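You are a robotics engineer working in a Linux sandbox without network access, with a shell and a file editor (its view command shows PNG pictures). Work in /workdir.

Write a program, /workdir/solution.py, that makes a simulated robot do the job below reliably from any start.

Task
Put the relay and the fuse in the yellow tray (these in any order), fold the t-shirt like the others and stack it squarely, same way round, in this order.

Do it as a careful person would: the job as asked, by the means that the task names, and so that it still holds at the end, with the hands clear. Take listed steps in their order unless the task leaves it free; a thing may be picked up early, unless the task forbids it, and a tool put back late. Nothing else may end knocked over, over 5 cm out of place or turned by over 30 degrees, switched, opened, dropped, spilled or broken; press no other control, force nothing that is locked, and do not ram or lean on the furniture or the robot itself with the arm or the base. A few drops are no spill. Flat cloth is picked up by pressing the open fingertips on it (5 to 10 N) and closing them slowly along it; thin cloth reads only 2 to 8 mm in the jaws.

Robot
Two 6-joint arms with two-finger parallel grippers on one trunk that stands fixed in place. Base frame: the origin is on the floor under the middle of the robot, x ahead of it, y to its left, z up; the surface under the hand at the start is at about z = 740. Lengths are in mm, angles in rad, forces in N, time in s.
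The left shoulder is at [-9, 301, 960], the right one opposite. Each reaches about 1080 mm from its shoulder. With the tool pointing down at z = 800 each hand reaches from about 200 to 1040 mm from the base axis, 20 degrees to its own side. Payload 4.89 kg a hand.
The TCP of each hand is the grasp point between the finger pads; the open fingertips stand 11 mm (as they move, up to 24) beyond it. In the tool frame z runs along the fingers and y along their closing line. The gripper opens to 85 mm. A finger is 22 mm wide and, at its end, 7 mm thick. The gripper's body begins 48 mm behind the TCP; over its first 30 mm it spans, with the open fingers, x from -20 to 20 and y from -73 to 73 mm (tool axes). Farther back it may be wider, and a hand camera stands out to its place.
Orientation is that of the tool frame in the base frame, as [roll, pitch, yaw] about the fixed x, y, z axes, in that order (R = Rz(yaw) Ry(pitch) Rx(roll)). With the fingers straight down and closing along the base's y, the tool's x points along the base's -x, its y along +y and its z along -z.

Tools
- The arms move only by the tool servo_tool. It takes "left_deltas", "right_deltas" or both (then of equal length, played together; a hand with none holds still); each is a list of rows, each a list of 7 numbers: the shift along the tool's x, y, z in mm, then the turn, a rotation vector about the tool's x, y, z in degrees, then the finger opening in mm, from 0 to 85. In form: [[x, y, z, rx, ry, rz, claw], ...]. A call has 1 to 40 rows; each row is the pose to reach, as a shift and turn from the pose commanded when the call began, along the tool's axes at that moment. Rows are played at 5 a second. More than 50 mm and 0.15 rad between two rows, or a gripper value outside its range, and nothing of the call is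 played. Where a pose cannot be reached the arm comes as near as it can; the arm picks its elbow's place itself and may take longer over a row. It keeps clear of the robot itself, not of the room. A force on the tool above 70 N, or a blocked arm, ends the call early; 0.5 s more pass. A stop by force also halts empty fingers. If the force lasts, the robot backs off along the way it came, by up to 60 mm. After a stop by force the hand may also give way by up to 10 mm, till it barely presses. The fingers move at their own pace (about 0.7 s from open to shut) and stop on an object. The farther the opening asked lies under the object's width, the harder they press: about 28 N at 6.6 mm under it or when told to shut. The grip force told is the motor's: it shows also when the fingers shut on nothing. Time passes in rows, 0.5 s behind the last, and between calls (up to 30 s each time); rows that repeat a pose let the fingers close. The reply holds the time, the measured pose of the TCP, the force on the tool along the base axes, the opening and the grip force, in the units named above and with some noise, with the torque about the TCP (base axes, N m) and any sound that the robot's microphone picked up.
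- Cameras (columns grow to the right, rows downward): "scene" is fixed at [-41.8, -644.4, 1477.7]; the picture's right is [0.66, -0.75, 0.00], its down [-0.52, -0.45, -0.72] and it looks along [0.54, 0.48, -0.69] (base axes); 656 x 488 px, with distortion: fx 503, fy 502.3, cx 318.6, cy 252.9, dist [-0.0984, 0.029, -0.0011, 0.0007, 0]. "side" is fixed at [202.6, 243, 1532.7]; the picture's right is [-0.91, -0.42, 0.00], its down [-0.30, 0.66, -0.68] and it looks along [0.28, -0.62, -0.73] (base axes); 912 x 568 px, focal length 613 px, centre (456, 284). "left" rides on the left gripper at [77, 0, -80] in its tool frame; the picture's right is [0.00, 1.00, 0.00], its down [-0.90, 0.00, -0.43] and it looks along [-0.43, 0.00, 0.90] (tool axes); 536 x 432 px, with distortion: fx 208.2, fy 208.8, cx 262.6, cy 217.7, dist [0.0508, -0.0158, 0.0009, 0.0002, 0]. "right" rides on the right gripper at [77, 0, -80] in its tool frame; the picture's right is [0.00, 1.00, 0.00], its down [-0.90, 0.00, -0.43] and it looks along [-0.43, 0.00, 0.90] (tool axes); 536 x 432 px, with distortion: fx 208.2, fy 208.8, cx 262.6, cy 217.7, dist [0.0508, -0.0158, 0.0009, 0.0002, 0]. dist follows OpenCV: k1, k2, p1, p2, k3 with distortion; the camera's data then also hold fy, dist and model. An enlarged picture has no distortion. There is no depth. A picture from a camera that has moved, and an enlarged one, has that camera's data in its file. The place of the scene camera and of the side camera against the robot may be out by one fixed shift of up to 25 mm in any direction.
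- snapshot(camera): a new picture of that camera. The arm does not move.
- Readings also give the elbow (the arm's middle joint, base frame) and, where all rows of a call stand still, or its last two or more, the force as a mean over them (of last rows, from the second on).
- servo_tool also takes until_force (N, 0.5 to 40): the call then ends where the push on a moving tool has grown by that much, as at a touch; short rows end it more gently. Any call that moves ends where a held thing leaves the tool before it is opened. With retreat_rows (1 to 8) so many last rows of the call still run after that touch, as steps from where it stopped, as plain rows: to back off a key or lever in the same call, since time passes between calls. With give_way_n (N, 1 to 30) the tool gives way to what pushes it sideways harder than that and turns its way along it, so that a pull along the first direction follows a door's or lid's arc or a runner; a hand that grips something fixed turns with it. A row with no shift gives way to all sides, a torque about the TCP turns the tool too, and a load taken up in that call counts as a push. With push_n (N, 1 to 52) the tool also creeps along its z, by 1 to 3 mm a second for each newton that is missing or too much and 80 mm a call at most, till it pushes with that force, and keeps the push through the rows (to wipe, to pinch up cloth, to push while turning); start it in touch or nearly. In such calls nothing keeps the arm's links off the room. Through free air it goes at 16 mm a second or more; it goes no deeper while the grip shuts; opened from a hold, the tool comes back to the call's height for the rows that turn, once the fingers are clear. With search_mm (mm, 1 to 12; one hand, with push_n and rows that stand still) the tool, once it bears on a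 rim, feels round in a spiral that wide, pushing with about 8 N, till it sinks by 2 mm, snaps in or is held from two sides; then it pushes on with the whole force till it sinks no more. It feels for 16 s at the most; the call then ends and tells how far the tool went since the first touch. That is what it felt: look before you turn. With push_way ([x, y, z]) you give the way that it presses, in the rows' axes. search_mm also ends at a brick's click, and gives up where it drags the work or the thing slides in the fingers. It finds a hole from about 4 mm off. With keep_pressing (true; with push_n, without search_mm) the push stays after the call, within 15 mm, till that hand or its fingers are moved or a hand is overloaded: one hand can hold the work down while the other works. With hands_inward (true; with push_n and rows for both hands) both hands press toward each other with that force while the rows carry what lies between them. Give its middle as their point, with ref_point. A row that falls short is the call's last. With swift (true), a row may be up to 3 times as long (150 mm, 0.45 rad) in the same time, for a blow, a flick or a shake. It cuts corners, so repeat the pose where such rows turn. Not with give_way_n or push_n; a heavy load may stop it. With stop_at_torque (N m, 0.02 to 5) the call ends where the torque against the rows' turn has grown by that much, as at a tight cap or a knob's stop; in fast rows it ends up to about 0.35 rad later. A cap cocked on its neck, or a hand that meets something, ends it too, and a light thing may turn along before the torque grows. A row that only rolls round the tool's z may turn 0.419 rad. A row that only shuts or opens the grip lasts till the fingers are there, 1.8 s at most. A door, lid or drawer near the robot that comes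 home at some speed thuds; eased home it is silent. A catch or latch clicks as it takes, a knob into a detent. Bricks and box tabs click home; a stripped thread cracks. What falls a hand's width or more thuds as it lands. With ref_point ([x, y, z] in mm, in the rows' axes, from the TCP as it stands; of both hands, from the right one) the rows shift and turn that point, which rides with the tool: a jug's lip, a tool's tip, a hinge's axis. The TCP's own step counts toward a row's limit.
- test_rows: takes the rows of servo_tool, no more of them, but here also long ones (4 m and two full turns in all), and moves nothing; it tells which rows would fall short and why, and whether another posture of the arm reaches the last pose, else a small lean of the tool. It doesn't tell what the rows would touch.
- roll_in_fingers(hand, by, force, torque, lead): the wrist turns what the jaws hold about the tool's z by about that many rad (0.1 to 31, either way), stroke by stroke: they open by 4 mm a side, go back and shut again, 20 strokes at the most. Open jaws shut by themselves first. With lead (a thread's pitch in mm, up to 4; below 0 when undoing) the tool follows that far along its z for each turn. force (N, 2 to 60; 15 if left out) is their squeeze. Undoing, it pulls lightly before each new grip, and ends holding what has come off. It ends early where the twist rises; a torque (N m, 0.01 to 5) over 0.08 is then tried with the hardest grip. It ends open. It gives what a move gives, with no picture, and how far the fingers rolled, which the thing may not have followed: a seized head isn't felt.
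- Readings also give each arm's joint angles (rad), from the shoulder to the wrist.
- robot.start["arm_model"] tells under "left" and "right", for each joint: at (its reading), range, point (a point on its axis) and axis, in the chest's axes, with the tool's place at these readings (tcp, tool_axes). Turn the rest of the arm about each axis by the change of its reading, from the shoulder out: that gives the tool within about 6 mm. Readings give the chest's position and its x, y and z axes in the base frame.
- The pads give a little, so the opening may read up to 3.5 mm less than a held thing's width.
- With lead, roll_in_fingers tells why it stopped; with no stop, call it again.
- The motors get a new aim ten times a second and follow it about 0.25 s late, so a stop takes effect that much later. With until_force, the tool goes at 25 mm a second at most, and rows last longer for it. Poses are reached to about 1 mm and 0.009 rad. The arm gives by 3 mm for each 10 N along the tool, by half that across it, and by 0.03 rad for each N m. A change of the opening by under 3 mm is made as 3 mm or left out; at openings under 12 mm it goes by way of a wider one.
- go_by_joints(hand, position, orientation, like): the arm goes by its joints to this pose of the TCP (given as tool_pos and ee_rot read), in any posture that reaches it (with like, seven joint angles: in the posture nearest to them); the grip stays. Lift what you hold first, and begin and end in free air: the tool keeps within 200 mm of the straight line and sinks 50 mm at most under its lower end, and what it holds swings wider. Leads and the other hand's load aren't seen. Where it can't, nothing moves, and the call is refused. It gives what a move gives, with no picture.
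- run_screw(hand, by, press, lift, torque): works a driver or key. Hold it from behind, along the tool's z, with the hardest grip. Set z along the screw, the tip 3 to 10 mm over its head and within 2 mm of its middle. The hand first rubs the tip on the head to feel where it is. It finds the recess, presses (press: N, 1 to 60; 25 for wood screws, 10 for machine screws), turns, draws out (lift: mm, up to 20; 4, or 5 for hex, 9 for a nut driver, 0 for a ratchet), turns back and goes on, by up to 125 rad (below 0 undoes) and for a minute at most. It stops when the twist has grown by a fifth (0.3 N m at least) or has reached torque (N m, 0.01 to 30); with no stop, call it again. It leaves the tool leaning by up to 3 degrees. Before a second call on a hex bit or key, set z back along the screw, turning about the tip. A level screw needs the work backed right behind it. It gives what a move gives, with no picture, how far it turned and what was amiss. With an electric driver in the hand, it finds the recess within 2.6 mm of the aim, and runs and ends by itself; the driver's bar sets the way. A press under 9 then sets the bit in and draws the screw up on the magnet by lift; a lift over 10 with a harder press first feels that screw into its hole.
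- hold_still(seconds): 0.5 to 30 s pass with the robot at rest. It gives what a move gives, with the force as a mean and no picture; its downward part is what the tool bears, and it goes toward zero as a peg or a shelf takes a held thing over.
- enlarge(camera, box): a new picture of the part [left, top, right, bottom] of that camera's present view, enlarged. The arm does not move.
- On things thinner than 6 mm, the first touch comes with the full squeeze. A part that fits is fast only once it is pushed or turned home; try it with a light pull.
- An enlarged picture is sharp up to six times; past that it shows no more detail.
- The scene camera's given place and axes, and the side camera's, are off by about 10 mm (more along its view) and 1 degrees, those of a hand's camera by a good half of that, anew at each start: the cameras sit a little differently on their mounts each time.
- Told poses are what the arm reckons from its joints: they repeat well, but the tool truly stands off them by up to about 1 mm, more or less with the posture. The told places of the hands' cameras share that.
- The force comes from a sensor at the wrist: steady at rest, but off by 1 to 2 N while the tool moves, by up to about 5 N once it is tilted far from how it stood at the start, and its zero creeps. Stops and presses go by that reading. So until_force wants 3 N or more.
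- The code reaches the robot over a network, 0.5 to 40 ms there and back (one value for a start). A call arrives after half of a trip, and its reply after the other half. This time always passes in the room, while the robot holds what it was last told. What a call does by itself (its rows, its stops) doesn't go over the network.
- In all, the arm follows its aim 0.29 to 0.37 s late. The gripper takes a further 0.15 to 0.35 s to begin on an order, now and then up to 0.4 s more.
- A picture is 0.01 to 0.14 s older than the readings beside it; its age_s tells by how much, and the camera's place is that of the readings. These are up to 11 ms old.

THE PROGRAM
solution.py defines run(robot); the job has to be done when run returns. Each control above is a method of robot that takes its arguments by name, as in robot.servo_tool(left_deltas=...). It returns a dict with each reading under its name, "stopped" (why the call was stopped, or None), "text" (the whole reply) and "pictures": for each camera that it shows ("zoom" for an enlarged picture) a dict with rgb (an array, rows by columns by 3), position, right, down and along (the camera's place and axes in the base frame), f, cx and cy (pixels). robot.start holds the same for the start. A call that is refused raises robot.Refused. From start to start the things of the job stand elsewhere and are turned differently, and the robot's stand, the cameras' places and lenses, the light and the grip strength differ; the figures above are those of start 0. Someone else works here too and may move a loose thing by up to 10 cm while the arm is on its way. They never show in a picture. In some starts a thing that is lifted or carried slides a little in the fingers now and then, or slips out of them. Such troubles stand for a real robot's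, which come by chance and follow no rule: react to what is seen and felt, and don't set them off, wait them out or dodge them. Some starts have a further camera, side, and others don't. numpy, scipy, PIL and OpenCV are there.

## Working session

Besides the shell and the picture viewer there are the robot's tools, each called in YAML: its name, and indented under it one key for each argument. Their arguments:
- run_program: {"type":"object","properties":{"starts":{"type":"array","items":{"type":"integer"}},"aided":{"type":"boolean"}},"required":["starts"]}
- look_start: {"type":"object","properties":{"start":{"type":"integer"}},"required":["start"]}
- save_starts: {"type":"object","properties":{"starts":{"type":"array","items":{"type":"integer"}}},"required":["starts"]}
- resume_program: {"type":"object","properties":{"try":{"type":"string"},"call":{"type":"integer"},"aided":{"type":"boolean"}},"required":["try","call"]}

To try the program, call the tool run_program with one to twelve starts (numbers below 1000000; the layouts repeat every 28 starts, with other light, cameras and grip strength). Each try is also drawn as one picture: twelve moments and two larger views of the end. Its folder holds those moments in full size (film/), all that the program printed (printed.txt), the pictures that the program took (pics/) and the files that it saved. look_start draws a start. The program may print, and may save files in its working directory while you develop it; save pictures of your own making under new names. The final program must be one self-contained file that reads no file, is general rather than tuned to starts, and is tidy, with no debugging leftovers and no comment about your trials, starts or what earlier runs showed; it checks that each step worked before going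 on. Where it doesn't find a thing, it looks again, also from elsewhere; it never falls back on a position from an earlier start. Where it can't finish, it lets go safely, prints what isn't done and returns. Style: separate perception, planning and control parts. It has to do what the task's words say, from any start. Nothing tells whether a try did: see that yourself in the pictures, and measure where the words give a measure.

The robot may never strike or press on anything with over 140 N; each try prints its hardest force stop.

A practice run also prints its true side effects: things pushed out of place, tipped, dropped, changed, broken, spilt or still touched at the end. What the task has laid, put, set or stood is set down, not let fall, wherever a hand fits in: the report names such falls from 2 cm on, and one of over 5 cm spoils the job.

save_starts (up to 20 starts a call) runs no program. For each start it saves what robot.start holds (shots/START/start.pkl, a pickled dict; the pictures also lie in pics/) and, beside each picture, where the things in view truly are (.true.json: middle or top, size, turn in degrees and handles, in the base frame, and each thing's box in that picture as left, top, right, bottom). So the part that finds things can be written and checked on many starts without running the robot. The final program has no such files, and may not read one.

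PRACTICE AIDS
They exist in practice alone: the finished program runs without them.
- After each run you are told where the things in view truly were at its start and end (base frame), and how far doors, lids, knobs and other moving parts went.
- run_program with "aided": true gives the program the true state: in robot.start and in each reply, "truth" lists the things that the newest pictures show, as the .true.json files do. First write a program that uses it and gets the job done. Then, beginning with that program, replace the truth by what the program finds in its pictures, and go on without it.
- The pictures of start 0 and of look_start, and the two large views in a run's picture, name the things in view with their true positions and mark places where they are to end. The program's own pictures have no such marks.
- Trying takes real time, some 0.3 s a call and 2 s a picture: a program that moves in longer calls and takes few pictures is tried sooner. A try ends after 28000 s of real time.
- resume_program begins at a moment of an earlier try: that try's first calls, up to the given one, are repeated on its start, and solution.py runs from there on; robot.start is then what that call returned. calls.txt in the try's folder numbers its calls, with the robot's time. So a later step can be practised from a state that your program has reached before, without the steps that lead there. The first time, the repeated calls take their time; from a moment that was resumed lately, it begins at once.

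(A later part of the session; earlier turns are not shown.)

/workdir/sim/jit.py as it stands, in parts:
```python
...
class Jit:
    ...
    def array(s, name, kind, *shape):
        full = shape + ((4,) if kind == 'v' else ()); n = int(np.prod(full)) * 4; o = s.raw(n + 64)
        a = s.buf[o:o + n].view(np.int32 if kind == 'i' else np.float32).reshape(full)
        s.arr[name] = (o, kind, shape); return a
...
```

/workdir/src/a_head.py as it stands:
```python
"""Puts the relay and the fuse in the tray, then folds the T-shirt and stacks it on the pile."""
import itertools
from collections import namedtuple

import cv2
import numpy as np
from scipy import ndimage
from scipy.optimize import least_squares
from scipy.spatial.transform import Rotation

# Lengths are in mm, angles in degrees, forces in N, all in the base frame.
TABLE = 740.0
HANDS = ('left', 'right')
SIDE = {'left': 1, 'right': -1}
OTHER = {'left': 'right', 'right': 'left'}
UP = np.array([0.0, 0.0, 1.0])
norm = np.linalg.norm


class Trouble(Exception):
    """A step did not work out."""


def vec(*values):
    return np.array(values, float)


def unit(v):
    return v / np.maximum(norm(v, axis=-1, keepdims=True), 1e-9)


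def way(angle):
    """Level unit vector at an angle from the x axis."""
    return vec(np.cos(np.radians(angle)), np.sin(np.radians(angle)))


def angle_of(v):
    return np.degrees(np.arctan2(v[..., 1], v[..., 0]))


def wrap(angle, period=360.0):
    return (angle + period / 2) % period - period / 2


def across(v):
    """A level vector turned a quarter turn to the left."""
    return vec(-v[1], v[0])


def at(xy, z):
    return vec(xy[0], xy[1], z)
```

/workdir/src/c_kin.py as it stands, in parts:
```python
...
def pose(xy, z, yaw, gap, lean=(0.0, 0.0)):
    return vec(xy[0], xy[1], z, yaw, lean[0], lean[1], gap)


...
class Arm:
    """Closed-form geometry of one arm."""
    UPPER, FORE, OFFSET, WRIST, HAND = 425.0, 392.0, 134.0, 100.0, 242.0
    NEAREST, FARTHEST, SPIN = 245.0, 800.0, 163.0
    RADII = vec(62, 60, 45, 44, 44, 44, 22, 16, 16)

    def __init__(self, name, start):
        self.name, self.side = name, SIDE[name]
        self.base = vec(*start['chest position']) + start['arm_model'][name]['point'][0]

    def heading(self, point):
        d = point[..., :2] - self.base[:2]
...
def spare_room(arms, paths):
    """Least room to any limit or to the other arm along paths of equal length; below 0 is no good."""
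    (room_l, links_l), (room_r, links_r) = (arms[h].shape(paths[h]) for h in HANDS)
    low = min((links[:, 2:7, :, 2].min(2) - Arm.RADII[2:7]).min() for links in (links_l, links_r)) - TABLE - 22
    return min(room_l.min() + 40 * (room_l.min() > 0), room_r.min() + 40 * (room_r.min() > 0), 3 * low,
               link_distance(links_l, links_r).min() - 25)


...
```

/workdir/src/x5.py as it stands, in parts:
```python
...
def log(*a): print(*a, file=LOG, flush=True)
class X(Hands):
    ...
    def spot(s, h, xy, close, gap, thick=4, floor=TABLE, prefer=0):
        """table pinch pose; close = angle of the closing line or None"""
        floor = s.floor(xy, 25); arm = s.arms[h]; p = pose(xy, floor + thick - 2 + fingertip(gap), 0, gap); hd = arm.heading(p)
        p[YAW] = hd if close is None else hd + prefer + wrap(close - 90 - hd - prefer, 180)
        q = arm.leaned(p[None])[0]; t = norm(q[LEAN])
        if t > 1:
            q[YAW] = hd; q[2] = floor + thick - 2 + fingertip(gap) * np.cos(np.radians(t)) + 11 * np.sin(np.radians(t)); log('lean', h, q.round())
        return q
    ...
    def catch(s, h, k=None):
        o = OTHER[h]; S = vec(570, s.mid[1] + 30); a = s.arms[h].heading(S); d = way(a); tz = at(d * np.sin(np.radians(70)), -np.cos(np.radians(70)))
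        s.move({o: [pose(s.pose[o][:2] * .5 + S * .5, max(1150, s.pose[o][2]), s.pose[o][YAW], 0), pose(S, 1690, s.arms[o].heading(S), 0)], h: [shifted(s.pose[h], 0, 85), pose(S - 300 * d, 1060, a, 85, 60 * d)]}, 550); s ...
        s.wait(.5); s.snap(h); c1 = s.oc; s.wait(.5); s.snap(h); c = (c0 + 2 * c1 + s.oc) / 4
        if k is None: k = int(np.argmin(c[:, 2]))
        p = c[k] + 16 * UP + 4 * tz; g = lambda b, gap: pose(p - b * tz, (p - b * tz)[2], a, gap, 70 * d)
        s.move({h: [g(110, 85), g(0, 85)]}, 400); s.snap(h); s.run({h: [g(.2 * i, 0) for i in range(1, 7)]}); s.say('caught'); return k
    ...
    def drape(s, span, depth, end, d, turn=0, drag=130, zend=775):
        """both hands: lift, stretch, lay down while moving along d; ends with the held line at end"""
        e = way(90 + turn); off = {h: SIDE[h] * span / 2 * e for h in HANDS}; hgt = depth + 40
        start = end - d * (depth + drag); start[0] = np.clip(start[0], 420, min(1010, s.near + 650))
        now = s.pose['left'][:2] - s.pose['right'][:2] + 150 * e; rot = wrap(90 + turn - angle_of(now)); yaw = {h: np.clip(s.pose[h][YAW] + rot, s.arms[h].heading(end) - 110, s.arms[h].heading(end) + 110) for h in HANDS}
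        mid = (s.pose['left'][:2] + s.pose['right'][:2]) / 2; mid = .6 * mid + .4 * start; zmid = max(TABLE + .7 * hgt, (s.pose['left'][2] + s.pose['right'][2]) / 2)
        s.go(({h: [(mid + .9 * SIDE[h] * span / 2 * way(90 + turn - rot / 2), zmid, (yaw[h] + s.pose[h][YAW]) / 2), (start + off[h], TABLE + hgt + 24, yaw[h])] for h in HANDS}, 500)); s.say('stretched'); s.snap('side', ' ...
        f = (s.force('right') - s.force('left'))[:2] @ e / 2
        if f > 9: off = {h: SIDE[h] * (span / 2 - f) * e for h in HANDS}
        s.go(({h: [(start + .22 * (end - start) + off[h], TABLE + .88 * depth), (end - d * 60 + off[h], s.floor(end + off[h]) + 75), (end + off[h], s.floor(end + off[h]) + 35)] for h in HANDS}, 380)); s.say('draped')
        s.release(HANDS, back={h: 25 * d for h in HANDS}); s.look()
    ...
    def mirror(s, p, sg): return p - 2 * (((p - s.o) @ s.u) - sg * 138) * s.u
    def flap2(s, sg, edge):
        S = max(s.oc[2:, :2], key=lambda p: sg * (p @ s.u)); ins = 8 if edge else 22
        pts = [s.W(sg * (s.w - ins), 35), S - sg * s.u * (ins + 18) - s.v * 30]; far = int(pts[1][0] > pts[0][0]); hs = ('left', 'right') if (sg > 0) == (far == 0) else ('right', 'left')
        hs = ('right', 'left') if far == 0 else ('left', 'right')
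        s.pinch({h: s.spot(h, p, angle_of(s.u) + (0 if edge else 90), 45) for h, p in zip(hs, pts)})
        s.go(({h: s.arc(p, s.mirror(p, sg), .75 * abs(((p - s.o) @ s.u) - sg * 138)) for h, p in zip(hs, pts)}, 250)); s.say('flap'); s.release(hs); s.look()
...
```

```bash
cd /workdir; cat sim/world.py
```

```text
"""Stand-in robot + scene for debugging program logic."""
import os, json, glob, pickle, time, numpy as np, cv2
from scipy.spatial.transform import Rotation as Rot
import cloth as C
from cloth import N, F, P, U, ORIGIN
V = lambda *a: np.array(a, float); Z = V(0, 0, 1); SIDE = {'left': 1, 'right': -1}; norm = np.linalg.norm
NEAR = {**dict.fromkeys((6, 15, 20, 24, 25, 26), 190), **dict.fromkeys((0, 1, 5, 22), 240), 4: 290, 18: 290, **dict.fromkeys((7, 8, 10, 16, 19, 23), 390), **dict.fromkeys((14, 17, 27), 440), **dict.fromkeys((2, 11, 12, 13, 21), 490), 9: 540, 3: 590}
def Rz(d): a = np.radians(d); return np.array([[np.cos(a), -np.sin(a), 0], [np.sin(a), np.cos(a), 0], [0, 0, 1]])
def ext(g): return 24 - 13 * (g / 85) ** 2
def arm(h, p, R):
    b = V(60, 420 * SIDE[h], 960); tz = R[:, 2]; W = p - 242 * tz; dd = (W - b)[:2]; rr = norm(dd)
    a = np.arctan2(dd[1], dd[0]) + SIDE[h] * np.arcsin(min(1, 134 / rr)); d = V(np.cos(a), np.sin(a), 0); n = V(-d[1], d[0], 0)
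    u = np.cross(tz, n); s = norm(u); u /= max(s, 1e-9); W1 = W - 100 * u; r, z = (W1 - b) @ d, W1[2] - 960; L = np.hypot(r, z)
    spin = np.degrees(np.arctan2(-R[:, 1] @ u, -R[:, 0] @ u))
    el = np.arctan2(z, r) + np.arccos(np.clip((425 ** 2 + L * L - 392 ** 2) / (850 * L), -1, 1)); E = b + 425 * (np.cos(el) * d + np.sin(el) * Z); i = -SIDE[h] * n
    why = 'too far' if L > 811 else 'too near' if L < 200 or (r < 230 and W1[2] < 900) else 'spin' if abs(spin) > 170 else 'wrist' if s < .2 else 'body' if abs((E + 138 * i)[1]) < 130 and (E + 138 * i)[0] < 30 or abs(E[1]) < 230 and E[0] < -100 else None
    caps = [(b + 138 * i, E + 138 * i, 62), (E + 138 * i, E, 60), (E, W1 - 127 * i, 45), (W1 - 165 * i, W1 - 30 * i, 42), (W1 - 30 * u, W - 30 * u, 42), (W - 25 * tz, p - 85 * tz, 42), (p + R @ V(77, -12, -90), p + R @ V(77, 12, -90), 20)]
    return dict(why=why, L=L, spin=spin, caps=caps, elbow=E, q1=a)
def segdist(a, b, c, d):
    u, v, w = b - a, d - c, a - c; A, B, Cc, D, E = u @ u + 1e-9, u @ v, v @ v + 1e-9, u @ w, v @ w; den = A * Cc - B * B
    s = min(max((B * E - Cc * D) / den, 0), 1) if den > 1e-6 else 0; t = min(max((B * s + E) / Cc, 0), 1); s = min(max((B * t - D) / A, 0), 1)
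    return norm(w + s * u - t * v)
def spheres(g):
    e = ext(g); S = []
    for s in (1, -1): S += [(5, s * (g / 2 + 5), e - 5, 6), (-5, s * (g / 2 + 5), e - 5, 6), (0, s * (g / 2 + 7), e - 18, 8), (0, s * (g / 2 + 9), e - 34, 10), (0, s * (g * .3 + 30), -42, 16)]
    return np.array(S + [(0, 0, -84, 36), (0, 0, -135, 40), (0, 0, -190, 40), (77, 0, -92, 22), (0, 0, -245, 48)])
def boxmesh(c, R, size):
    v = np.array([[x, y, z] for x in (-.5, .5) for y in (-.5, .5) for z in (-.5, .5)]) * size; Q = [(0, 1, 3, 2), (4, 6, 7, 5), (0, 4, 5, 1), (2, 3, 7, 6), (0, 2, 6, 4), (1, 5, 7, 3)]
    vs = np.array([v[i] for q in Q for i in q]) @ R.T + c; ns = np.repeat(np.array([[-1, 0, 0], [1, 0, 0], [0, -1, 0], [0, 1, 0], [0, 0, -1], [0, 0, 1]]), 4, 0) @ R.T
    return vs, ns, np.array([[4 * k, 4 * k + a, 4 * k + a + 1] for k in range(6) for a in (1, 2)])
def cylmesh(a, b, r, n=10, m=4):
    z = (b - a) / norm(b - a); x = np.cross(z, V(.3, .5, .8)); x /= norm(x); y = np.cross(z, x); t = np.arange(n) * 2 * np.pi / n; ring = np.outer(np.cos(t), x) + np.outer(np.sin(t), y)
    vs = [a + 0 * ring] + [a + (b - a) * k / m + r * ring for k in range(m + 1)] + [b + 0 * ring]; ns = [-z + 0 * ring] + [ring] * (m + 1) + [z + 0 * ring]
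    return np.vstack(vs), np.vstack(ns), np.array([t for k in range(m + 2) for i in range(n) for t in ((k * n + i, k * n + (i + 1) % n, k * n + n + i), (k * n + (i + 1) % n, k * n + n + (i + 1) % n, k * n + n + i))])
def gridmesh(c, R, w, l, n=8):
    g = np.array([[x, y, 0] for x in np.linspace(-l / 2, l / 2, n + 1) for y in np.linspace(-w / 2, w / 2, n + 1)]); m = n + 1
    return g @ R.T + c, np.tile(Z, (len(g), 1)), np.array([t for i in range(n) for j in range(n) for t in ((i * m + j, i * m + j + 1, i * m + m + j), (i * m + j + 1, i * m + m + j + 1, i * m + m + j))]), g
class Refused(Exception): pass
class Hand: pass
class World:
    Refused = Refused
    def __init__(s, start, out=None, aided=False, mu=.6, heap=None, top_only=0., **ck):
        s.rng = rng = np.random.RandomState(start); k = start % 28; s.out = out; s.aided = aided; s.t = 0; s.calls = 0; s.notes = []; s.awake_t = 0; s.frames = []; s.next_frame = 0; s.top_only = top_only
        st = pickle.load(open(f'/workdir/shots/{k}/start.pkl', 'rb')); th = {}
        for f in glob.glob(f'/workdir/shots/{k}/pics/*.true.json'):
            for t in json.load(open(f))['things']: th.setdefault(t['name'], {}).update(t)
        lay = json.load(open('/workdir/sim/layouts.json'))[str(k)]; s.near, s.y0, s.pile = lay['near'], lay['y0'], lay['pile']; s.tray = lay['tray']
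        s.things = {n: dict(p=V(*lay[n][:2], 740 + sz[2] / 2), R=Rz(lay[n][2]), size=V(*sz), held=None) for n, sz in (('relay', (28, 22, 36)), ('fuse', (22, 22, 50)))}
        s.c = C.Cloth(**ck); C.box(0, (s.near + 1000, -250, 640), (2000, 3000, 200), 0, 12, mu); C.box(1, (*s.pile[:2], 729), (372, 286, 100), s.pile[2], 12, mu * 1.2)
        C.box(2, (*s.tray[:2], 720), (130, 170, 100), s.tray[2], 10, .4); C.box(3, (s.near + 810, -250, 1200), (200, 3000, 2000), 0, 12, .4)
        s.reels = [(s.near + 610, s.y0 + 30, (225, 225, 225)), (s.near + 580, s.y0 - 900, (190, 30, 30)), (s.near + 560, s.y0 - 990, (50, 50, 55)), (s.near + 650, s.y0 - 1010, (200, 190, 30))]
        for i in (0, 1): C.box(4 + i, (*s.reels[i][:2], 736), (66, 66, 100), 0, 25, .4)
        hp = np.load(f'/workdir/sim/heap{start % 4 if heap is None else heap}.npy') if heap != -1 else None
        if hp is not None: s.c.set(hp @ Rz(rng.uniform(0, 360) if heap != 4 else 0).T + V(*lay['heap'], 0))
        s.h = {}; s.quiet = 0; s.att = []
        for n in SIDE:
            h = s.h[n] = Hand(); h.n = n; h.p = V(*st[n + '_tool_pos']); h.R = Rot.from_euler('xyz', st[n + '_ee_rot']).as_matrix(); h.g = h.gc = h.ga = 85.; h.F = V(0, 0, 0); h.cp, h.cR = h.p.copy(), h.R.copy(); h.state = 'open'; h.layers = 0; h.thing = None; h.press = 0; h.ghost = None
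            h.err = (rng.randn(3) * 2.5, Rot.from_rotvec(rng.randn(3) * .0045).as_matrix())
        s.cams = {n: {a: b for a, b in p.items() if a != 'rgb'} for n, p in st['pictures'].items()}; s.rays = {}; s.clear = 1e9; s.tension = 0; C.BT[:] = 0
        s.texture(); s.start = s.reply(); s.start.update({k: st[k] for k in ('chest position', 'chest axes', 'arm_model')}); s.start['pictures'] = {n: s.picture(n, False) for n in s.cams}; s.cpu = time.process_time()
    def note(s, t):
        if not any(n[1][:18] == t[:18] and s.t - n[0] < 3 for n in s.notes): s.notes.append((round(s.t, 1), t))
    def floor(s, p):
        q = Rz(-s.pile[2]) @ (p - V(*s.pile[:2], 0))
        if abs(q[0]) < 186 and abs(q[1]) < 143: return 779.
        q = Rz(-s.tray[2]) @ (p - V(*s.tray[:2], 0))
        if abs(q[0]) < 65 and abs(q[1]) < 85: return 744. if abs(q[0]) < 58 and abs(q[1]) < 78 else 770.
        return 740. if p[0] > s.near else 0.
    def hits(s, o, d, lo, hi):
        x = s.c.x; t = s.c.tri; m = norm(x[t[:, 0]] - o - d * (lo + hi) / 2, axis=1) < 45 + (hi - lo) / 2; t = t[m]; a = x[t[:, 0]]; e1 = x[t[:, 1]] - a; e2 = x[t[:, 2]] - a
        pv = np.cross(d, e2); det = (e1 * pv).sum(1) + 1e-12; tv = o - a; u = (tv * pv).sum(1) / det; qv = np.cross(tv, e1); v = qv @ d / det; k = (e2 * qv).sum(1) / det
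        return [(t[i], V(1 - u[i] - v[i], u[i], v[i]), k[i]) for i in np.argsort(k) if u[i] >= 0 and v[i] >= 0 and u[i] + v[i] <= 1 and lo < k[i] < hi]
    def grasp(s, h):
        if h.state == 'open' and h.gc < 8 and h.g < h.g0 - 1:
            h.state = 'closing'; h.pinched = 0
            for sg in (1, -1):
                tip = h.p + h.R @ V(0, sg * (h.g / 2 + 3), ext(h.g)); gap = tip[2] - 11 * abs(h.R[2, 0]) - s.floor(tip); hs = s.hits(tip, -Z, -14, gap + 16)
                if gap < 3 + 2.2 * len(hs) and hs:
                    if s.rng.rand() < s.top_only: hs = hs[:1]
                    for i, (t, b, k) in enumerate(hs): s.att.append(dict(h=h, t=t, b=b, sg=sg, loc=V(0, sg * (1 + 1.5 * (len(hs) - 1 - i)), -2 - (len(hs) - 1 - i) * 2.6), k=0, p0=b @ s.c.x[t])); h.pinched += 1
        if h.state == 'closing' and h.g < 14:
            h.state = 'shut'; h.layers = 0
            for x in (-7, 7):
                for z in (20, 6, -8):
                    hs = s.hits(h.p + h.R @ V(x, 0, z), h.R[:, 1], -16, 16); h.layers = max(h.layers, len(hs))
                    for i, (t, b, k) in enumerate(hs): s.att.append(dict(h=h, t=t, b=b, sg=0, loc=V(x, (i - (len(hs) - 1) / 2) * 2.6, z), k=0, p0=b @ s.c.x[t]))
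            h.layers = max(h.layers, h.pinched); s.reattach()
        if h.state != 'open' and h.gc > h.g + 1 and h.g > 2 * h.layers + 5: h.state = 'open'; h.ghost = h.p.copy(); h.layers = 0; s.att = [a for a in s.att if a['h'] is not h]; s.reattach()
        if h.state == 'open' and h.gc >= h.g: h.g0 = h.g
    def reattach(s):
        C.NEAR[:] = 0
        for a in s.att: C.NEAR[a['t']] = 1
    def tick(s, aim):
        dt = .02; s.t += dt; sp = []; old = []
        for n, h in s.h.items():
            S = spheres(h.g); old.append(S[:, :3] @ h.R.T + h.p); p, R, g = aim[n]; k = dt / .12
            h.cp += (p - h.cp) * k; h.R = h.R @ Rot.from_rotvec(Rot.from_matrix(h.R.T @ R).as_rotvec() * k).as_matrix(); h.gc = g
            low = 0. if h.state != 'shut' else 2. * h.layers
            for t in s.things.values():
                q = h.R.T @ (t['p'] - h.cp)
                if t['held'] is h or (t['held'] is None and abs(q[0]) < 18 and abs(q[1]) < h.g / 2 and -15 < q[2] < ext(h.g) + t['size'][2] / 2 - 5 and h.g > 15):
                    w = 22. if t['size'][2] > 40 else abs(h.R[:, 1] @ t['R']) @ t['size']; w = min(w, 28); low = max(low, w - 1)
                    if t['held'] is None and h.g <= w and g < w: t['held'] = h; q[1] = 0; t['loc'] = (q, h.R.T @ t['R']); h.thing = t
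                    if t['held'] is h:
                        t['p'] = h.p + h.R @ t['loc'][0]; t['R'] = h.R @ t['loc'][1]
                        if h.g > w + 1:
                            t['held'] = h.thing = None; z = s.floor(t['p']) + t['size'][2] / 2
                            if t['p'][2] - z > 10: s.note(f'DROP {t["p"][2] - z:.0f}')
                            t['p'][2] = z
            h.g += np.clip(max(g, low) - h.g, -2.4, 2.4); S = spheres(h.g); pen = 0
            if h.cp[2] < 900:
                for x in (-11, 11):
                    for y in (-1, 1): tip = h.cp + h.R @ V(x, y * (h.g / 2 + 3), ext(h.g)); pen = max(pen, s.floor(tip) + 3.5 - tip[2])
                if h.thing: q = h.cp + h.R @ h.thing['loc'][0]; pen = max(pen, s.floor(q) + h.thing['size'][2] / 2 - q[2])
            h.press = pen / .3; h.ghost = None if h.ghost is None or norm(h.ghost - h.p) > 70 else h.ghost; h.p = h.cp + Z * pen; sp.append(S[:, :3] @ h.R.T + h.p)
            if h.press > 40: s.note(f'PRESS {n} {h.press:.0f}')
            if h.thing is None: s.grasp(h)
        old = np.vstack(old); sp = np.vstack(sp); x = P[:s.c.n, :3]; moved = abs(sp - old).max(1) > .004; lo, hi = x.min(0) + ORIGIN - 50, x.max(0) + ORIGIN + 50
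        m = moved & (sp > lo).all(1) & (sp < hi).all(1); rad = np.tile(spheres(0)[:, 3], 2)
        if s.att or (m.any() and (norm(x[None] + ORIGIN - sp[m][:, None], axis=2).min(1) < rad[m] + 14).any()): s.quiet = 0
        if s.quiet < 15:
            s.awake_t += dt; N[C.NS] = len(sp); C.SP[:len(sp), :3] = old - ORIGIN; C.SV[:len(sp), :3] = (sp - old) / dt; C.SR[:len(sp)] = rad * np.concatenate([np.r_[[h.ghost is None] * 10, [1] * 5] for h in s.h.values()]); N[C.NA] = n = min(len(s.att), 200)
            for i, a in enumerate(s.att[:n]):
                h = a['h']; loc = a['loc'] + (V(0, a['sg'] * max(h.g - 2 * h.layers, 0) / 2, ext(h.g)) if a['sg'] else 0); tg = h.p + h.R @ loc
                if a['k'] == 0: a['off'] = a['p0'] - tg; a['at'] = a['p0']
                a['k'] += 1; tg = tg + a['off'] * max(0, 1 - a['k'] / 8); C.AI[i] = a['t']; C.AB[i, :3] = a['b']; C.AP[i, :3] = a['at'] - ORIGIN; C.AV[i, :3] = (tg - a['at']) / dt; a['at'] = tg
            C.AF[:n] = 0; C.step20ms(); s.quiet = s.quiet + 1 if np.percentile(norm(U[:s.c.n], axis=1), 98) < 3 else 0
            for h in s.h.values():
                h.F = .8 * h.F - .2 * sum((C.AF[i, :3] for i, a in enumerate(s.att[:n]) if a['h'] is h), V(0, 0, 0)) * (.15 / s.c.n) / C.DT ** 2 / 50 / 1000
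                if norm(h.F) > 20: s.note(f'TENSION {norm(h.F):.0f}')
            if C.BT[2:].any(): s.note('cloth on ' + ('tray' if C.BT[2] else 'wall' if C.BT[3] else 'reel')); C.BT[:] = 0
        if round(s.t / dt) % 10 == 0: s.check()
        if s.out and s.t >= s.next_frame and s.quiet < 15: s.frames.append(s.film()); s.next_frame = s.t + s.film_dt
    film_dt = 1.5
    def bodies(s, h): return arm(h.n, h.p, h.R)['caps'] + [(h.p + h.R @ V(0, y * (h.g * .3 + 30), -45), h.p + h.R @ V(0, y * (h.g / 2 + 4), ext(h.g) - 12), 13) for y in (-1, 1)]
    def check(s):
        a, b = (s.bodies(h) for h in s.h.values())
        d = min((segdist(p[0], p[1], q[0], q[1]) - p[2] - q[2], i, j) for i, p in enumerate(a) for j, q in enumerate(b) if norm(p[1] - q[1]) < 700) if norm(s.h['left'].p - s.h['right'].p) < 690 else (999,); s.clear = min(s.clear, d[0])
        if d[0] < 15: s.note(f'ARMS CLOSE {d[0]:.0f} {d[1:]}')
        for n, caps in (('left', a), ('right', b)):
            for i, (p, q, r) in enumerate(caps):
                for e in (p, q):
                    if i < 7 and e[2] - r < s.floor(e) + 12: s.note(f'LOW {n} part {i} {e[2] - r:.0f}')
                    if e[0] + r > s.near + 690: s.note(f'WALL {n} part {i}')
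    def reply(s, stopped=None, text=''):
        o = dict(clock=round(s.t, 1), stopped=stopped, text=text)
        for n, h in s.h.items():
            o.update({n + '_tool_pos': h.p.round(1).tolist(), n + '_ee_rot': Rot.from_matrix(h.R).as_euler('xyz').round(3).tolist(), n + '_contact_force': (h.F + Z * h.press + s.rng.randn(3) * .3).round(1).tolist(), n + '_moment': [0., 0., 0.], n + '_finger_gap': round(h.g, 1), n + '_grip_force': 20. if h.g > h.gc + .5 or h.gc < 1 else 0., n + '_elbow': arm(n, h.p, h.R)['elbow'].tolist()})
        if s.aided: o['truth'] = s.truth()
        return o
    def truth(s):
        x = s.c.x; return [dict(name='orange t-shirt', centre=x.mean(0).round().tolist(), top_z=x[:, 2].max(), own_corners=x[s.c.corners].round().tolist(), neck=x[s.c.neck].round().tolist()), dict(name='yellow tray', centre=[*s.tray[:2], 755], yaw=s.tray[2])] + [dict(name=n, centre=t['p'].tolist(), yaw=np.degrees(np.arctan2(t['R'][1, 0], t['R'][0, 0]))) for n, t in s.things.items()]
    def aim(s): return {n: (h.ap if hasattr(h, 'ap') else h.cp.copy(), h.aR if hasattr(h, 'aR') else h.R, h.ga) for n, h in s.h.items()}
    def idle(s, t):
        a = s.aim()
        for _ in range(int(round(t / .02))): s.tick(a)
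    def enter(s): s.calls += 1; s.idle(min(time.process_time() - s.cpu, 30) + .02)
    def leave(s, o): s.cpu = time.process_time(); return o
    def hold_still(s, seconds): s.enter(); s.idle(seconds + .5); return s.leave(s.reply())
    def test_rows(s, **k): return dict(text='every row is in reach')
    def servo_tool(s, left_deltas=None, right_deltas=None, swift=False, until_force=None, push_n=None, retreat_rows=0):
        s.enter(); a0 = s.aim(); rows = {n: np.array(d, float) for n, d in (('left', left_deltas), ('right', right_deltas)) if d is not None}; m = {len(d) for d in rows.values()}
        if len(m) != 1 or not 1 <= min(m) <= 40: raise Refused('rows')
        way = [a0]; text = ''; k = 3 if swift else 1
        for i in range(min(m)):
            w = dict(a0)
            for n, d in rows.items():
                p, R, _ = a0[n]; w[n] = (p + R @ d[i, :3], R @ Rot.from_rotvec(d[i, 3:6], degrees=True).as_matrix(), d[i, 6]); rv = Rot.from_matrix(way[-1][n][1].T @ w[n][1]).as_rotvec()
                if norm(w[n][0] - way[-1][n][0]) > 50 * k or norm(rv) > .15 * k or not 0 <= d[i, 6] <= 85: raise Refused(f'step {n} {i} {norm(w[n][0] - way[-1][n][0])} {norm(rv)}')
                why = arm(n, *w[n][:2])['why']
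                if why and not text: text = f'{n} hand out of reach: {why}'; s.note(f'SHORT {n} {why} {w[n][0].round()}'); good = i
            way.append(w)
        if text: way = way[:good + 1]
        f0 = {n: h.F + Z * h.press for n, h in s.h.items()}; stopped = None; q = [a0] * 9
        for a, b in zip(way, way[1:] + [way[-1]]):
            dur = .2 if a is not b else .5
            if until_force: dur = max(dur, max(norm(a[n][0] - b[n][0]) for n in a) / 25)
            if a is not b and all(norm(a[n][0] - b[n][0]) < .01 for n in a): dur = max(dur, min(1.8, max(abs(s.h[n].g - b[n][2]) / 120 + .6 * (abs(a[n][2] - b[n][2]) > 1) for n in a)))
            st = int(round(dur / .02)); rv = {n: Rot.from_matrix(a[n][1].T @ b[n][1]).as_rotvec() for n in a}
            for j in range(1, st + 1):
                t = j / st; q.append({n: (a[n][0] + t * (b[n][0] - a[n][0]), a[n][1] @ Rot.from_rotvec(t * rv[n]).as_matrix(), b[n][2]) for n in a}); s.tick(q.pop(0))
                df = max(norm(h.F + Z * h.press - f0[n]) for n, h in s.h.items() if n in rows)
                if df > 70 or (until_force and df > until_force): stopped = 'force'; break
            if stopped: break
        for n, h in s.h.items(): h.ap, h.aR, h.ga = (h.p.copy(), h.R.copy(), q[0][n][2]) if stopped else way[-1][n]
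        if stopped: s.idle(.5)
        return s.leave(s.reply(stopped, text))
    def texture(s):
        p = s.c.pat; s.tex = []
        for L in (0, 1):
            im = np.ones((760, 900), 'f4'); u = np.linspace(-1, 1, 40); pts = lambda a: np.round(np.array(a) * 16 + (450 * 16, 20 * 16)).astype('i4')
            cv2.polylines(im, [pts(np.c_[u * (p['neck'] + 18), p['length'] - (p['drop'][L] + 18) * np.sqrt(1 - u * u) ** 1.3])], False, .7, 3, cv2.LINE_8, 4)
            cv2.polylines(im, [pts([(-p['w'], 22), (p['w'], 22)])] + [pts([(g * p['w'], p['pit']), (g * p['w'], p['shoulder'])]) for g in (1, -1)], False, .8, 2, cv2.LINE_8, 4); s.tex.append(im)
        s.tex = np.hstack(s.tex)
    def meshes(s, skip=None):
        M = []; add = lambda m, col: M.append((m[0], m[1], m[2], np.tile(V(*col), (len(m[0]), 1)), 0))
        x = s.c.x
        for L in (1, -1):
            t = s.c.tri[s.c.tl == L]; fn = np.cross(x[t[:, 1]] - x[t[:, 0]], x[t[:, 2]] - x[t[:, 0]]); vn = np.stack([np.bincount(t.ravel(), np.repeat(fn[:, k], 3), len(x)) for k in range(3)], 1)
            M.append((x, vn / (norm(vn, axis=1)[:, None] + 1e-9), t, np.c_[s.c.uv + (450 + 900 * (L < 0), 20), np.zeros(len(x))], 1))
        R = Rz(s.pile[2]); add(boxmesh(V(*s.pile[:2], 749) + R @ V(-8, 12, 0), Rz(s.pile[2] + 2), V(372, 286, 18)), (190, 92, 42)); add(boxmesh(V(*s.pile[:2], 769), R, V(372, 286, 19)), (150, 70, 30))
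        g = gridmesh(V(*s.pile[:2], 779), R, 286, 372); M.append((*g[:3], np.c_[450 - g[3][:, 1], 20 + s.c.pat['length'] - 186 + g[3][:, 0], g[3][:, 2]], 1))
        R = Rz(s.tray[2]); c = V(*s.tray[:2], 0); add(boxmesh(c + Z * 742, R, V(130, 170, 4)), (240, 205, 50))
        for g in (1, -1): add(boxmesh(c + R @ V(g * 62.5, 0, 755), R, V(5, 170, 30)), (235, 195, 30)); add(boxmesh(c + R @ V(0, g * 82.5, 755), R, V(130, 5, 30)), (235, 195, 30))
        for x, y, col in s.reels: add(cylmesh(V(x, y, 740), V(x, y, 782), 29, m=1), col); add(cylmesh(V(x, y, 782), V(x, y, 786), 36, m=1), (60, 60, 65))
        t = s.things['relay']; add(boxmesh(t['p'], t['R'], t['size']), (175, 25, 35)); add(boxmesh(t['p'] + t['R'][:, 2] * 18, t['R'], V(20, 14, 1)), (230, 230, 230))
        t = s.things['fuse']; z = t['R'][:, 2]; add(cylmesh(t['p'] - 25 * z, t['p'] + 12 * z, 11, m=1), (228, 228, 222)); add(cylmesh(t['p'] + 12 * z, t['p'] + 25 * z, 6, m=1), (200, 200, 200))
        for n, h in s.h.items():
            for i, (a, b, r) in enumerate(arm(n, h.p, h.R)['caps']):
                if not (n == skip and i == 6): add(cylmesh(a, b + (h.R[:, 2] * 37 if i == 5 else 0), r - 5, m=6), (205, 205, 205) if i in (0, 2) else (55, 55, 58))
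            for y in (1, -1):
                add(boxmesh(h.p + h.R @ V(0, y * (h.g / 2 + 3.5), ext(h.g) - 19), h.R, V(22, 7, 38)), (45, 45, 45)); add(cylmesh(h.p + h.R @ V(0, y * (h.g / 2 + 8), ext(h.g) - 38), h.p + h.R @ V(0, y * (h.g * .25 + 35), -62), 13, m=2), (40, 40, 40))
        return M
    def render(s, cam, W, H, skip=None):
        pos, B = cam['position'], np.array([cam['right'], cam['down'], cam['along']]); f, fy = cam['f'], cam.get('fy', cam['f']); dist = np.array(cam.get('dist', np.zeros(5)), float); key = (W, H, f, cam['cx'])
        if key not in s.rays:
            px = np.stack(np.meshgrid(np.arange(W), np.arange(H)), -1).astype('f4'); r = cv2.undistortPoints(px.reshape(-1, 1, 2), np.array([[f, 0, cam['cx']], [0, fy, cam['cy']], [0, 0, 1]]), dist).reshape(H, W, 2); s.rays[key] = np.dstack([r, np.ones((H, W), 'f4')])
        d = s.rays[key] @ B.astype('f4'); tt = (740 - pos[2]) / np.minimum(d[..., 2], -1e-4); X, Y = pos[0] + tt * d[..., 0], pos[1] + tt * d[..., 1]; tw = (s.near + 710 - pos[0]) / np.maximum(d[..., 0], 1e-4)
        idx = np.where(tw < tt, 0, np.where(X < s.near, 1, np.where(Y > s.y0 + 90, 2, np.where(Y < s.y0 - 1110, 3, 4)))); idx[(idx == 1) & (d[..., 2] > -.1)] = 0
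        img = np.array([(200, 198, 190), (90, 88, 82), (225, 205, 160), (185, 135, 75), (108, 145, 185)], 'f4')[idx]; C.ZB[:W * H] = (1 / np.where(idx == 1, 3000, np.minimum(np.minimum(tt, tw), 3000))).ravel(); C.IA[:W * H, 3] = -1
        n = m = 0
        for v, vn, t, a, kind in s.meshes(skip):
            q = (v - pos) @ B.T; z = np.maximum(q[:, 2], 1); x, y = q[:, 0] / z, q[:, 1] / z; r2 = np.minimum(x * x + y * y, 3.2); k = 1 + dist[0] * r2 + dist[1] * r2 * r2; e = n + len(v)
            C.RV[n:e, 0] = cam['cx'] + f * (x * k + 2 * dist[2] * x * y + dist[3] * (r2 + 2 * x * x)); C.RV[n:e, 1] = cam['cy'] + fy * (y * k + dist[2] * (r2 + 2 * y * y) + 2 * dist[3] * x * y); C.RV[n:e, 2] = np.where(q[:, 2] > 8, 1 / z, -1)
            C.RA[n:e, :3] = vn; C.RA[n:e, 3] = kind; C.RB[n:e, :3] = a; C.RT[m:m + len(t)] = t + n; n = e; m += len(t)
        C.RN[:3] = m, W, H; C.raster(); A = C.IA[:W * H].reshape(H, W, 4); Bf = C.IB[:W * H].reshape(H, W, 4); z = 1 / C.ZB[:W * H].reshape(H, W); hit = A[..., 3] > -.5; cl = A[..., 3] > .5
        tex = cv2.remap(s.tex, np.ascontiguousarray(Bf[..., 0]), np.ascontiguousarray(Bf[..., 1]), cv2.INTER_LINEAR, borderMode=cv2.BORDER_REPLICATE)
        img[hit] = Bf[hit, :3]; img[cl] = tex[cl, None] * np.array((222, 118, 60), 'f4'); nn = A[hit, :3]; nn = nn * -np.sign((nn * d[hit]).sum(1))[:, None]; img[hit] *= (.72 + .3 * (nn @ V(-.35, .2, .91)))[:, None]
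        ao = sum(np.clip((z - cv2.erode(z, np.ones((k, k)))) / (z / f * k) - .8, 0, 1) * (z - cv2.erode(z, np.ones((k, k))) < 90) for k in (3, 7, 13)); img *= (1 - .14 * cv2.blur(ao.astype('f4'), (2, 2)))[..., None]
        return np.clip(cv2.GaussianBlur(img, (0, 0), .6), 0, 255).astype('u1')
    def camera(s, n):
        c = dict(s.cams[n]); true = c
        if n in s.h:
            h = s.h[n]; B = np.array([[0, 1, 0], [-.9026, 0, -.4305], [-.4305, 0, .9026]]) @ h.R.T; c.update(position=h.p + h.R @ V(77, 0, -80), right=B[0], down=B[1], along=B[2]); B = h.err[1] @ B
            true = dict(c, position=c['position'] + h.R @ h.err[0], right=B[0], down=B[1], along=B[2])
        c['age_s'] = .05; return c, {k: np.array(v) if isinstance(v, list) else v for k, v in true.items()}
    def save(s, name, c):
        if s.out: cv2.imwrite(f'{s.out}/pics/{s.calls:03d}_{name}.png', c['rgb'][..., ::-1]); json.dump({k: np.array(v).tolist() for k, v in c.items() if k != 'rgb'}, open(f'{s.out}/pics/{s.calls:03d}_{name}.json', 'w'))
        return c
    def picture(s, n, save=True):
        c, true = s.camera(n); c['rgb'] = s.render(true, *{'scene': (656, 488), 'side': (912, 568)}.get(n, (536, 432)), n); return s.save(n, c) if save else c
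    def snapshot(s, camera):
        s.enter()
        if camera not in s.cams: raise Refused('camera')
        return s.leave(dict(pictures={camera: s.picture(camera)}, truth=s.truth() if s.aided else None, text=''))
    def enlarge(s, camera, box):
        s.enter(); c, true = s.camera(camera); k = min(536 / (box[2] - box[0]), 434 / (box[3] - box[1]))
        for x in (c, true): x.pop('dist', None); x.pop('fy', None); x.update(f=s.cams[camera]['f'] * k, cx=268 + (s.cams[camera]['cx'] - (box[0] + box[2]) / 2) * k, cy=217 + (s.cams[camera]['cy'] - (box[1] + box[3]) / 2) * k)
        c['rgb'] = s.render(true, 536, 434, camera); return s.leave(dict(pictures={'zoom': s.save('zoom', c)}, truth=s.truth() if s.aided else None, text=''))
    def view(s, eye, at, f, W, H, up=Z):
        a = (at - eye) / norm(at - eye); r = np.cross(a, up); r /= norm(r); return s.render(dict(position=eye, right=r, down=np.cross(a, r), along=a, f=f, cx=W / 2, cy=H / 2), W, H)
    def film(s):
        c = V(s.near + 330, s.y0 - 500, 740); hi = s.c.x[:, 2].max() > 1050
        im = s.view(c + V(370, 1250, 800), c + V(0, 0, 420), 340, 300, 260) if hi else s.view(c + V(350, 0, 950), c + V(-20, 0, 0), 285, 300, 260, V(-1, 0, 0))
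        cv2.putText(im, f'{s.t:.1f} #{s.calls}', (3, 12), 0, .42, (0, 0, 0), 1); return im
    def verdict(s):
        q = (s.c.x - V(*s.pile[:2], 779)) @ Rz(s.pile[2]); lo, hi = q.min(0), q.max(0); e = np.r_[hi[0] - 186, -186 - lo[0], hi[1] - 143, -143 - lo[1]]
        m = np.zeros((400, 400), 'u1'); [cv2.fillConvexPoly(m, t, 1) for t in np.round(q[s.c.tri, :2] / 2 + 200).astype('i4')]; rect = cv2.minAreaRect(q[:, :2].astype('f4'))
        fr = s.c.near((0, s.c.pat['length'] - 150), 1); bk = s.c.near((0, s.c.pat['length'] - 150), -1); up = q[fr, 2] > q[bk, 2]; fill = m.sum() * 4 / (rect[1][0] * rect[1][1])
        tray = [bool(abs(Rz(-s.tray[2]) @ (t['p'] - V(*s.tray[:2], 0)))[:2].max() < 70) for t in s.things.values()]
        ok = abs(e).max() <= 25 and abs(e[0] + e[1]) <= 25 and abs(e[2] + e[3]) <= 25 and up and q[s.c.neck, 0] > 120 and abs(q[s.c.neck, 1]) < 30 and fill > .88
        return dict(ok=bool(ok), edges=e.round().tolist(), top=round(hi[2]), fill=float(round(fill, 2)), front=bool(up), neck=q[s.c.neck, :2].round().tolist(), tray=tray, t=round(s.t), awake=round(s.awake_t), clear=round(s.clear))
```

View /workdir/start0/pics/000_scene.png

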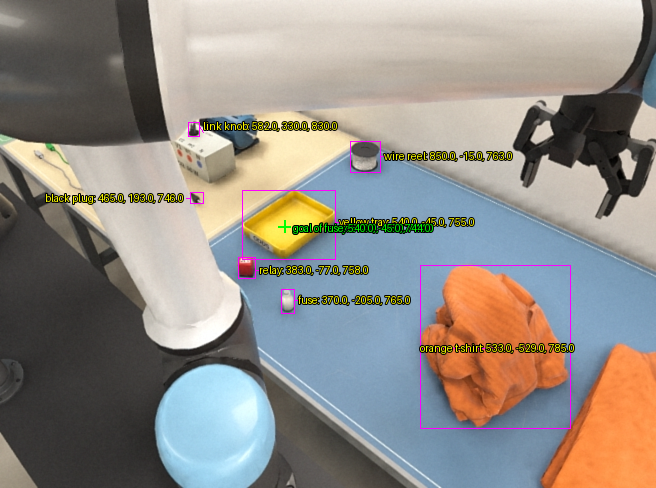

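View /workdir/start0/pics/000_side.png

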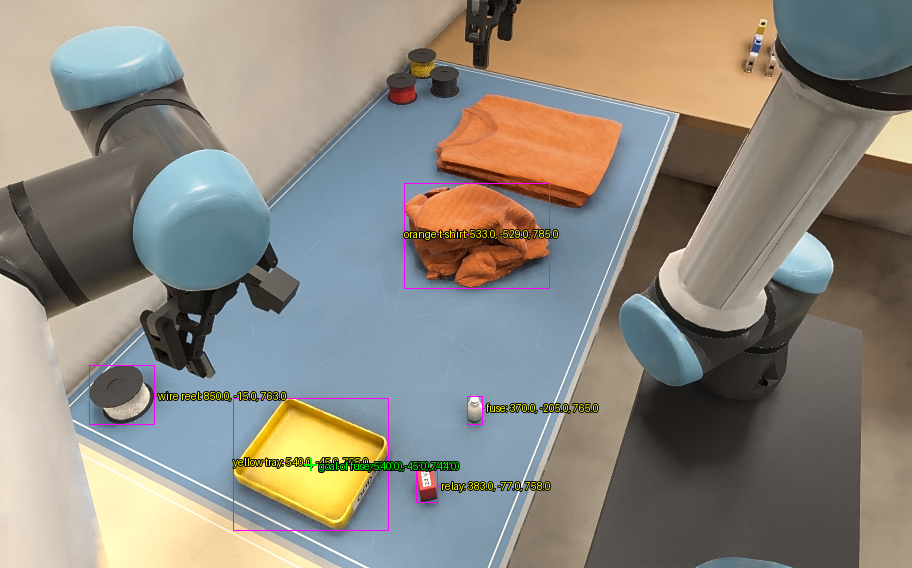

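```bash
cd /workdir; python3 - <<'E'
s=open('src/x5.py').read()
s=s.replace("start[0] = np.clip(start[0], 420, min(1010, s.near + 650))","start[0] = np.clip(start[0], 420, min(900, s.near + 640))")
s=s.replace("""        hs = ('right', 'left') if far == 0 else ('left', 'right')
""","""        def room(hs):
            P = {h: np.array([s.spot(h, q, angle_of(s.u) + (0 if edge else 90), 45) for q in (p, s.mirror(p, sg))]) for h, p in zip(hs, pts)}
            return spare_room(s.arms, P)
        hs = max((('left', 'right'), ('right', 'left')), key=room); log('flap hands', hs, room(hs), room(hs[::-1]))
""")
s=s.replace("S = vec(570, s.mid[1] + 30); a =","S = vec(600, s.mid[1] + 30) if h == 'left' else vec(min(680, s.near + 480), s.mid[1] + 130); a =")
s=s.replace("pose(S - 300 * d, 1060, a, 85, 60 * d)","pose(S - 270 * d, 1060, a, 85, 50 * d)")
open('src/x5.py','w').write(s)
s=open('src/c_kin.py').read()
s=s.replace("245.0, 800.0, 163.0","245.0, 797.0, 163.0")
open('src/c_kin.py','w').write(s)
E
cat src/a_head.py src/c_kin.py src/e_ctl.py src/x5.py > solution.py; cd sim; python3 run.py ../solution.py 22,18,6,16,24,23 aided=1 heap=4 film=2; for s in 22 18 6 16 24 23; do echo == $s; grep -v '^   ' /tmp/s/$s/log.txt | tail -n 8 | cut -c1-260; done
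```

```text
22: {ok: False, edges: [-32.0, 176.0, 411.0, -251.0], top: 35, fill: 0.41, front: False, neck: [-107.0, 146.0], tray: [False, False], t: 42, awake: 37, clear: 115} real 16 [(17.6, cloth on wall), (32.8, cloth on wall)] 
18: {ok: False, edges: [112.0, 66.0, 560.0, -356.0], top: 43, fill: 0.29, front: True, neck: [196.0, 577.0], tray: [False, False], t: 42, awake: 35, clear: 158} real 15 [(19.4, cloth on wall), (33.2, cloth on tray), (34.0, cloth on wall)] 
6: {ok: False, edges: [-111.0, 2.0, 601.0, -270.0], top: 52, fill: 0.19, front: True, neck: [-105.0, 396.0], tray: [False, False], t: 54, awake: 51, clear: 158} real 21 [(19.1, cloth on tray), (30.8, cloth on wall), (31.4, WALL left part 8), (44.4, cloth on tray), (45.6, cloth on wall)] 
16: {ok: False, edges: [-197.0, 74.0, 660.0, -532.0], top: 52, fill: 0.0, front: False, neck: [-69.0, 513.0], tray: [False, False], t: 27, awake: 24, clear: 103} real 11 [(19.5, TENSION 21), (19.5, TENSION 22), (19.5, TENSION 24), (19.6, TENSION 25), (19.6, TENSION 26), (19.6, TENSION 27)] 
24: {ok: False, edges: [281.0, -330.0, 479.0, -568.0], top: 911, fill: 0.0, front: False, neck: [312.0, 516.0], tray: [False, False], t: 22, awake: 21, clear: 152} real 9 [(18.4, cloth on tray), (20.2, SHORT left too far [ 680.  -85. 1690.]), (21.3, cloth on wall)] 
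23: {ok: False, edges: [-15.0, 59.0, 582.0, -375.0], top: 36, fill: 0.21, front: True, neck: [151.0, 423.0], tray: [False, False], t: 40, awake: 39, clear: 188} real 15 [] 
== 22
[t=28.5 real=10] down: L [717, 40, 764] F[-0.1, 0.0, 4.7] g45.0 R [428, -35, 764] F[-0.1, 0.7, 4.4] g45.0
[t=30.6 real=11] pinched: L [717, 40, 767] F[-0.7, 0.4, 2.1] g8.0 R [428, -35, 767] F[0.4, -0.1, 1.2] g16.0
[t=33.5 real=12] stretched: L [880, -22, 1394] F[-0.0, -0.6, -0.4] g8.0 R [880, -308, 1394] F[-0.3, 0.3, -1.1] g16.0
[t=37.1 real=13] draped: L [265, -22, 775] F[-0.0, 0.0, 0.0] g8.0 R [265, -308, 775] F[1.3, -0.1, 0.4] g16.0
[t=39.0 real=14] released: L [240, -22, 869] F[0.0, -0.4, 0.0] g45.0 R [240, -308, 869] F[0.0, -0.3, -0.2] g45.0
[t=41.7 real=15] look: L [510, 5, 1180] F[0.0, -0.2, 0.3] g85.0 R [510, -335, 1180] F[-0.0, -0.5, -0.2] g85.0
frame [(72, -149), (-72, 149), (137, 212), (204, 279), (0, 288)]
not flat
== 18
[t=30.3 real=9] down: L [805, -89, 764] F[0.3, 0.2, 4.7] g45.0 R [870, -408, 764] F[0.0, -0.3, 4.5] g45.0
[t=32.4 real=10] pinched: L [805, -89, 767] F[-0.6, -2.1, 2.3] g8.0 R [870, -408, 767] F[-0.5, 1.6, 2.7] g8.0
[t=34.9 real=11] stretched: L [900, -58, 1394] F[0.1, -0.6, -1.2] g8.0 R [900, -372, 1394] F[0.4, 0.7, -0.8] g8.0
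[t=38.7 real=13] draped: L [315, -58, 775] F[0.6, -0.7, 0.3] g8.0 R [315, -372, 775] F[0.1, 0.6, -0.6] g8.0
[t=40.6 real=13] released: L [290, -58, 869] F[0.3, -0.1, 0.1] g45.0 R [290, -372, 869] F[0.1, 0.2, 0.5] g45.0
[t=42.3 real=14] look: L [559, -45, 1179] F[-0.1, 0.0, 0.1] g85.0 R [559, -385, 1179] F[0.4, 0.3, -0.5] g85.0
frame [(175, 74), (-175, -74), (-41, 491), (-364, 421), (0, 442)]
not flat
== 6
hem 129.20139318134306
TROUBLE pair too close Traceback (most recent call last):
  File "/tmp/prog2977.py", line 449, in run
  File "/tmp/prog2977.py", line 382, in hemhem
  File "/tmp/prog2977.py", line 378, in pair
<run_path>.Trouble: pair too close
 
[t=53.5 real=20] end: L [460, -45, 1179] F[-0.1, -0.4, 0.2] g85.0 R [460, -385, 1179] F[-0.1, 0.2, 0.3] g85.0
== 16
[t=25.5 real=10] released: L [455, 64, 869] F[0.2, -0.5, -0.1] g45.0 R [455, -494, 908] F[-0.2, -0.1, 0.2] g45.0
[t=27.4 real=11] look: L [660, -45, 1180] F[0.5, -0.2, 0.5] g85.0 R [660, -385, 1180] F[0.3, 0.7, 0.0] g85.0
TROUBLE pair too close Traceback (most recent call last):
  File "/tmp/prog2977.py", line 445, in run
  File "/tmp/prog2977.py", line 378, in pair
<run_path>.Trouble: pair too close
 
[t=27.4 real=11] end: L [660, -45, 1180] F[0.5, -0.2, 0.5] g85.0 R [660, -385, 1180] F[0.3, 0.7, 0.0] g85.0
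== 24
[t=15.6 real=6] caught: L [569, -125, 1420] F[-0.4, 0.3, 0.3] g4.0 R [600, -185, 1690] F[0.9, -0.4, -1.8] g38.0
TROUBLE a move was cut short: out of reach s', k, j)
  File "/tmp/prog2977.py", line 358, in catch
  File "/tmp/prog2977.py", line 280, in move
  File "/tmp/prog2977.py", line 277, in run
<run_path>.Trouble: a move was cut short: out of reach
 left hand out of reach: too far
[t=22.1 real=9] end: L [677, -84, 1671] F[-0.3, 0.1, -0.9] g4.0 R [424, -184, 1073] F[0.1, 0.3, 0.3] g85.0
== 23
[t=27.9 real=10] down: L [818, -28, 764] F[0.1, 0.1, 4.3] g45.0 R [792, -338, 764] F[-0.4, -0.7, 4.6] g45.0
[t=30.0 real=11] pinched: L [818, -28, 767] F[-0.1, -0.9, 1.5] g8.0 R [792, -338, 767] F[0.1, 1.8, 2.0] g8.0
[t=32.5 real=12] stretched: L [900, -65, 1394] F[0.1, -0.9, -0.7] g8.0 R [900, -365, 1394] F[0.5, 0.4, -0.9] g8.0
[t=36.1 real=13] draped: L [415, -65, 775] F[-1.0, -0.3, 1.1] g8.0 R [416, -365, 775] F[0.4, 0.6, 1.0] g8.0
[t=38.0 real=14] released: L [390, -65, 869] F[0.4, -0.5, 0.2] g45.0 R [390, -365, 869] F[-0.7, 0.2, -0.2] g45.0
[t=39.7 real=15] look: L [659, -45, 1179] F[0.4, 0.2, -0.2] g85.0 R [659, -385, 1179] F[-0.2, -0.4, 0.5] g85.0
frame [(156, -60), (-156, 60), (252, 215), (-182, 106), (0, 318)]
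not flat
```

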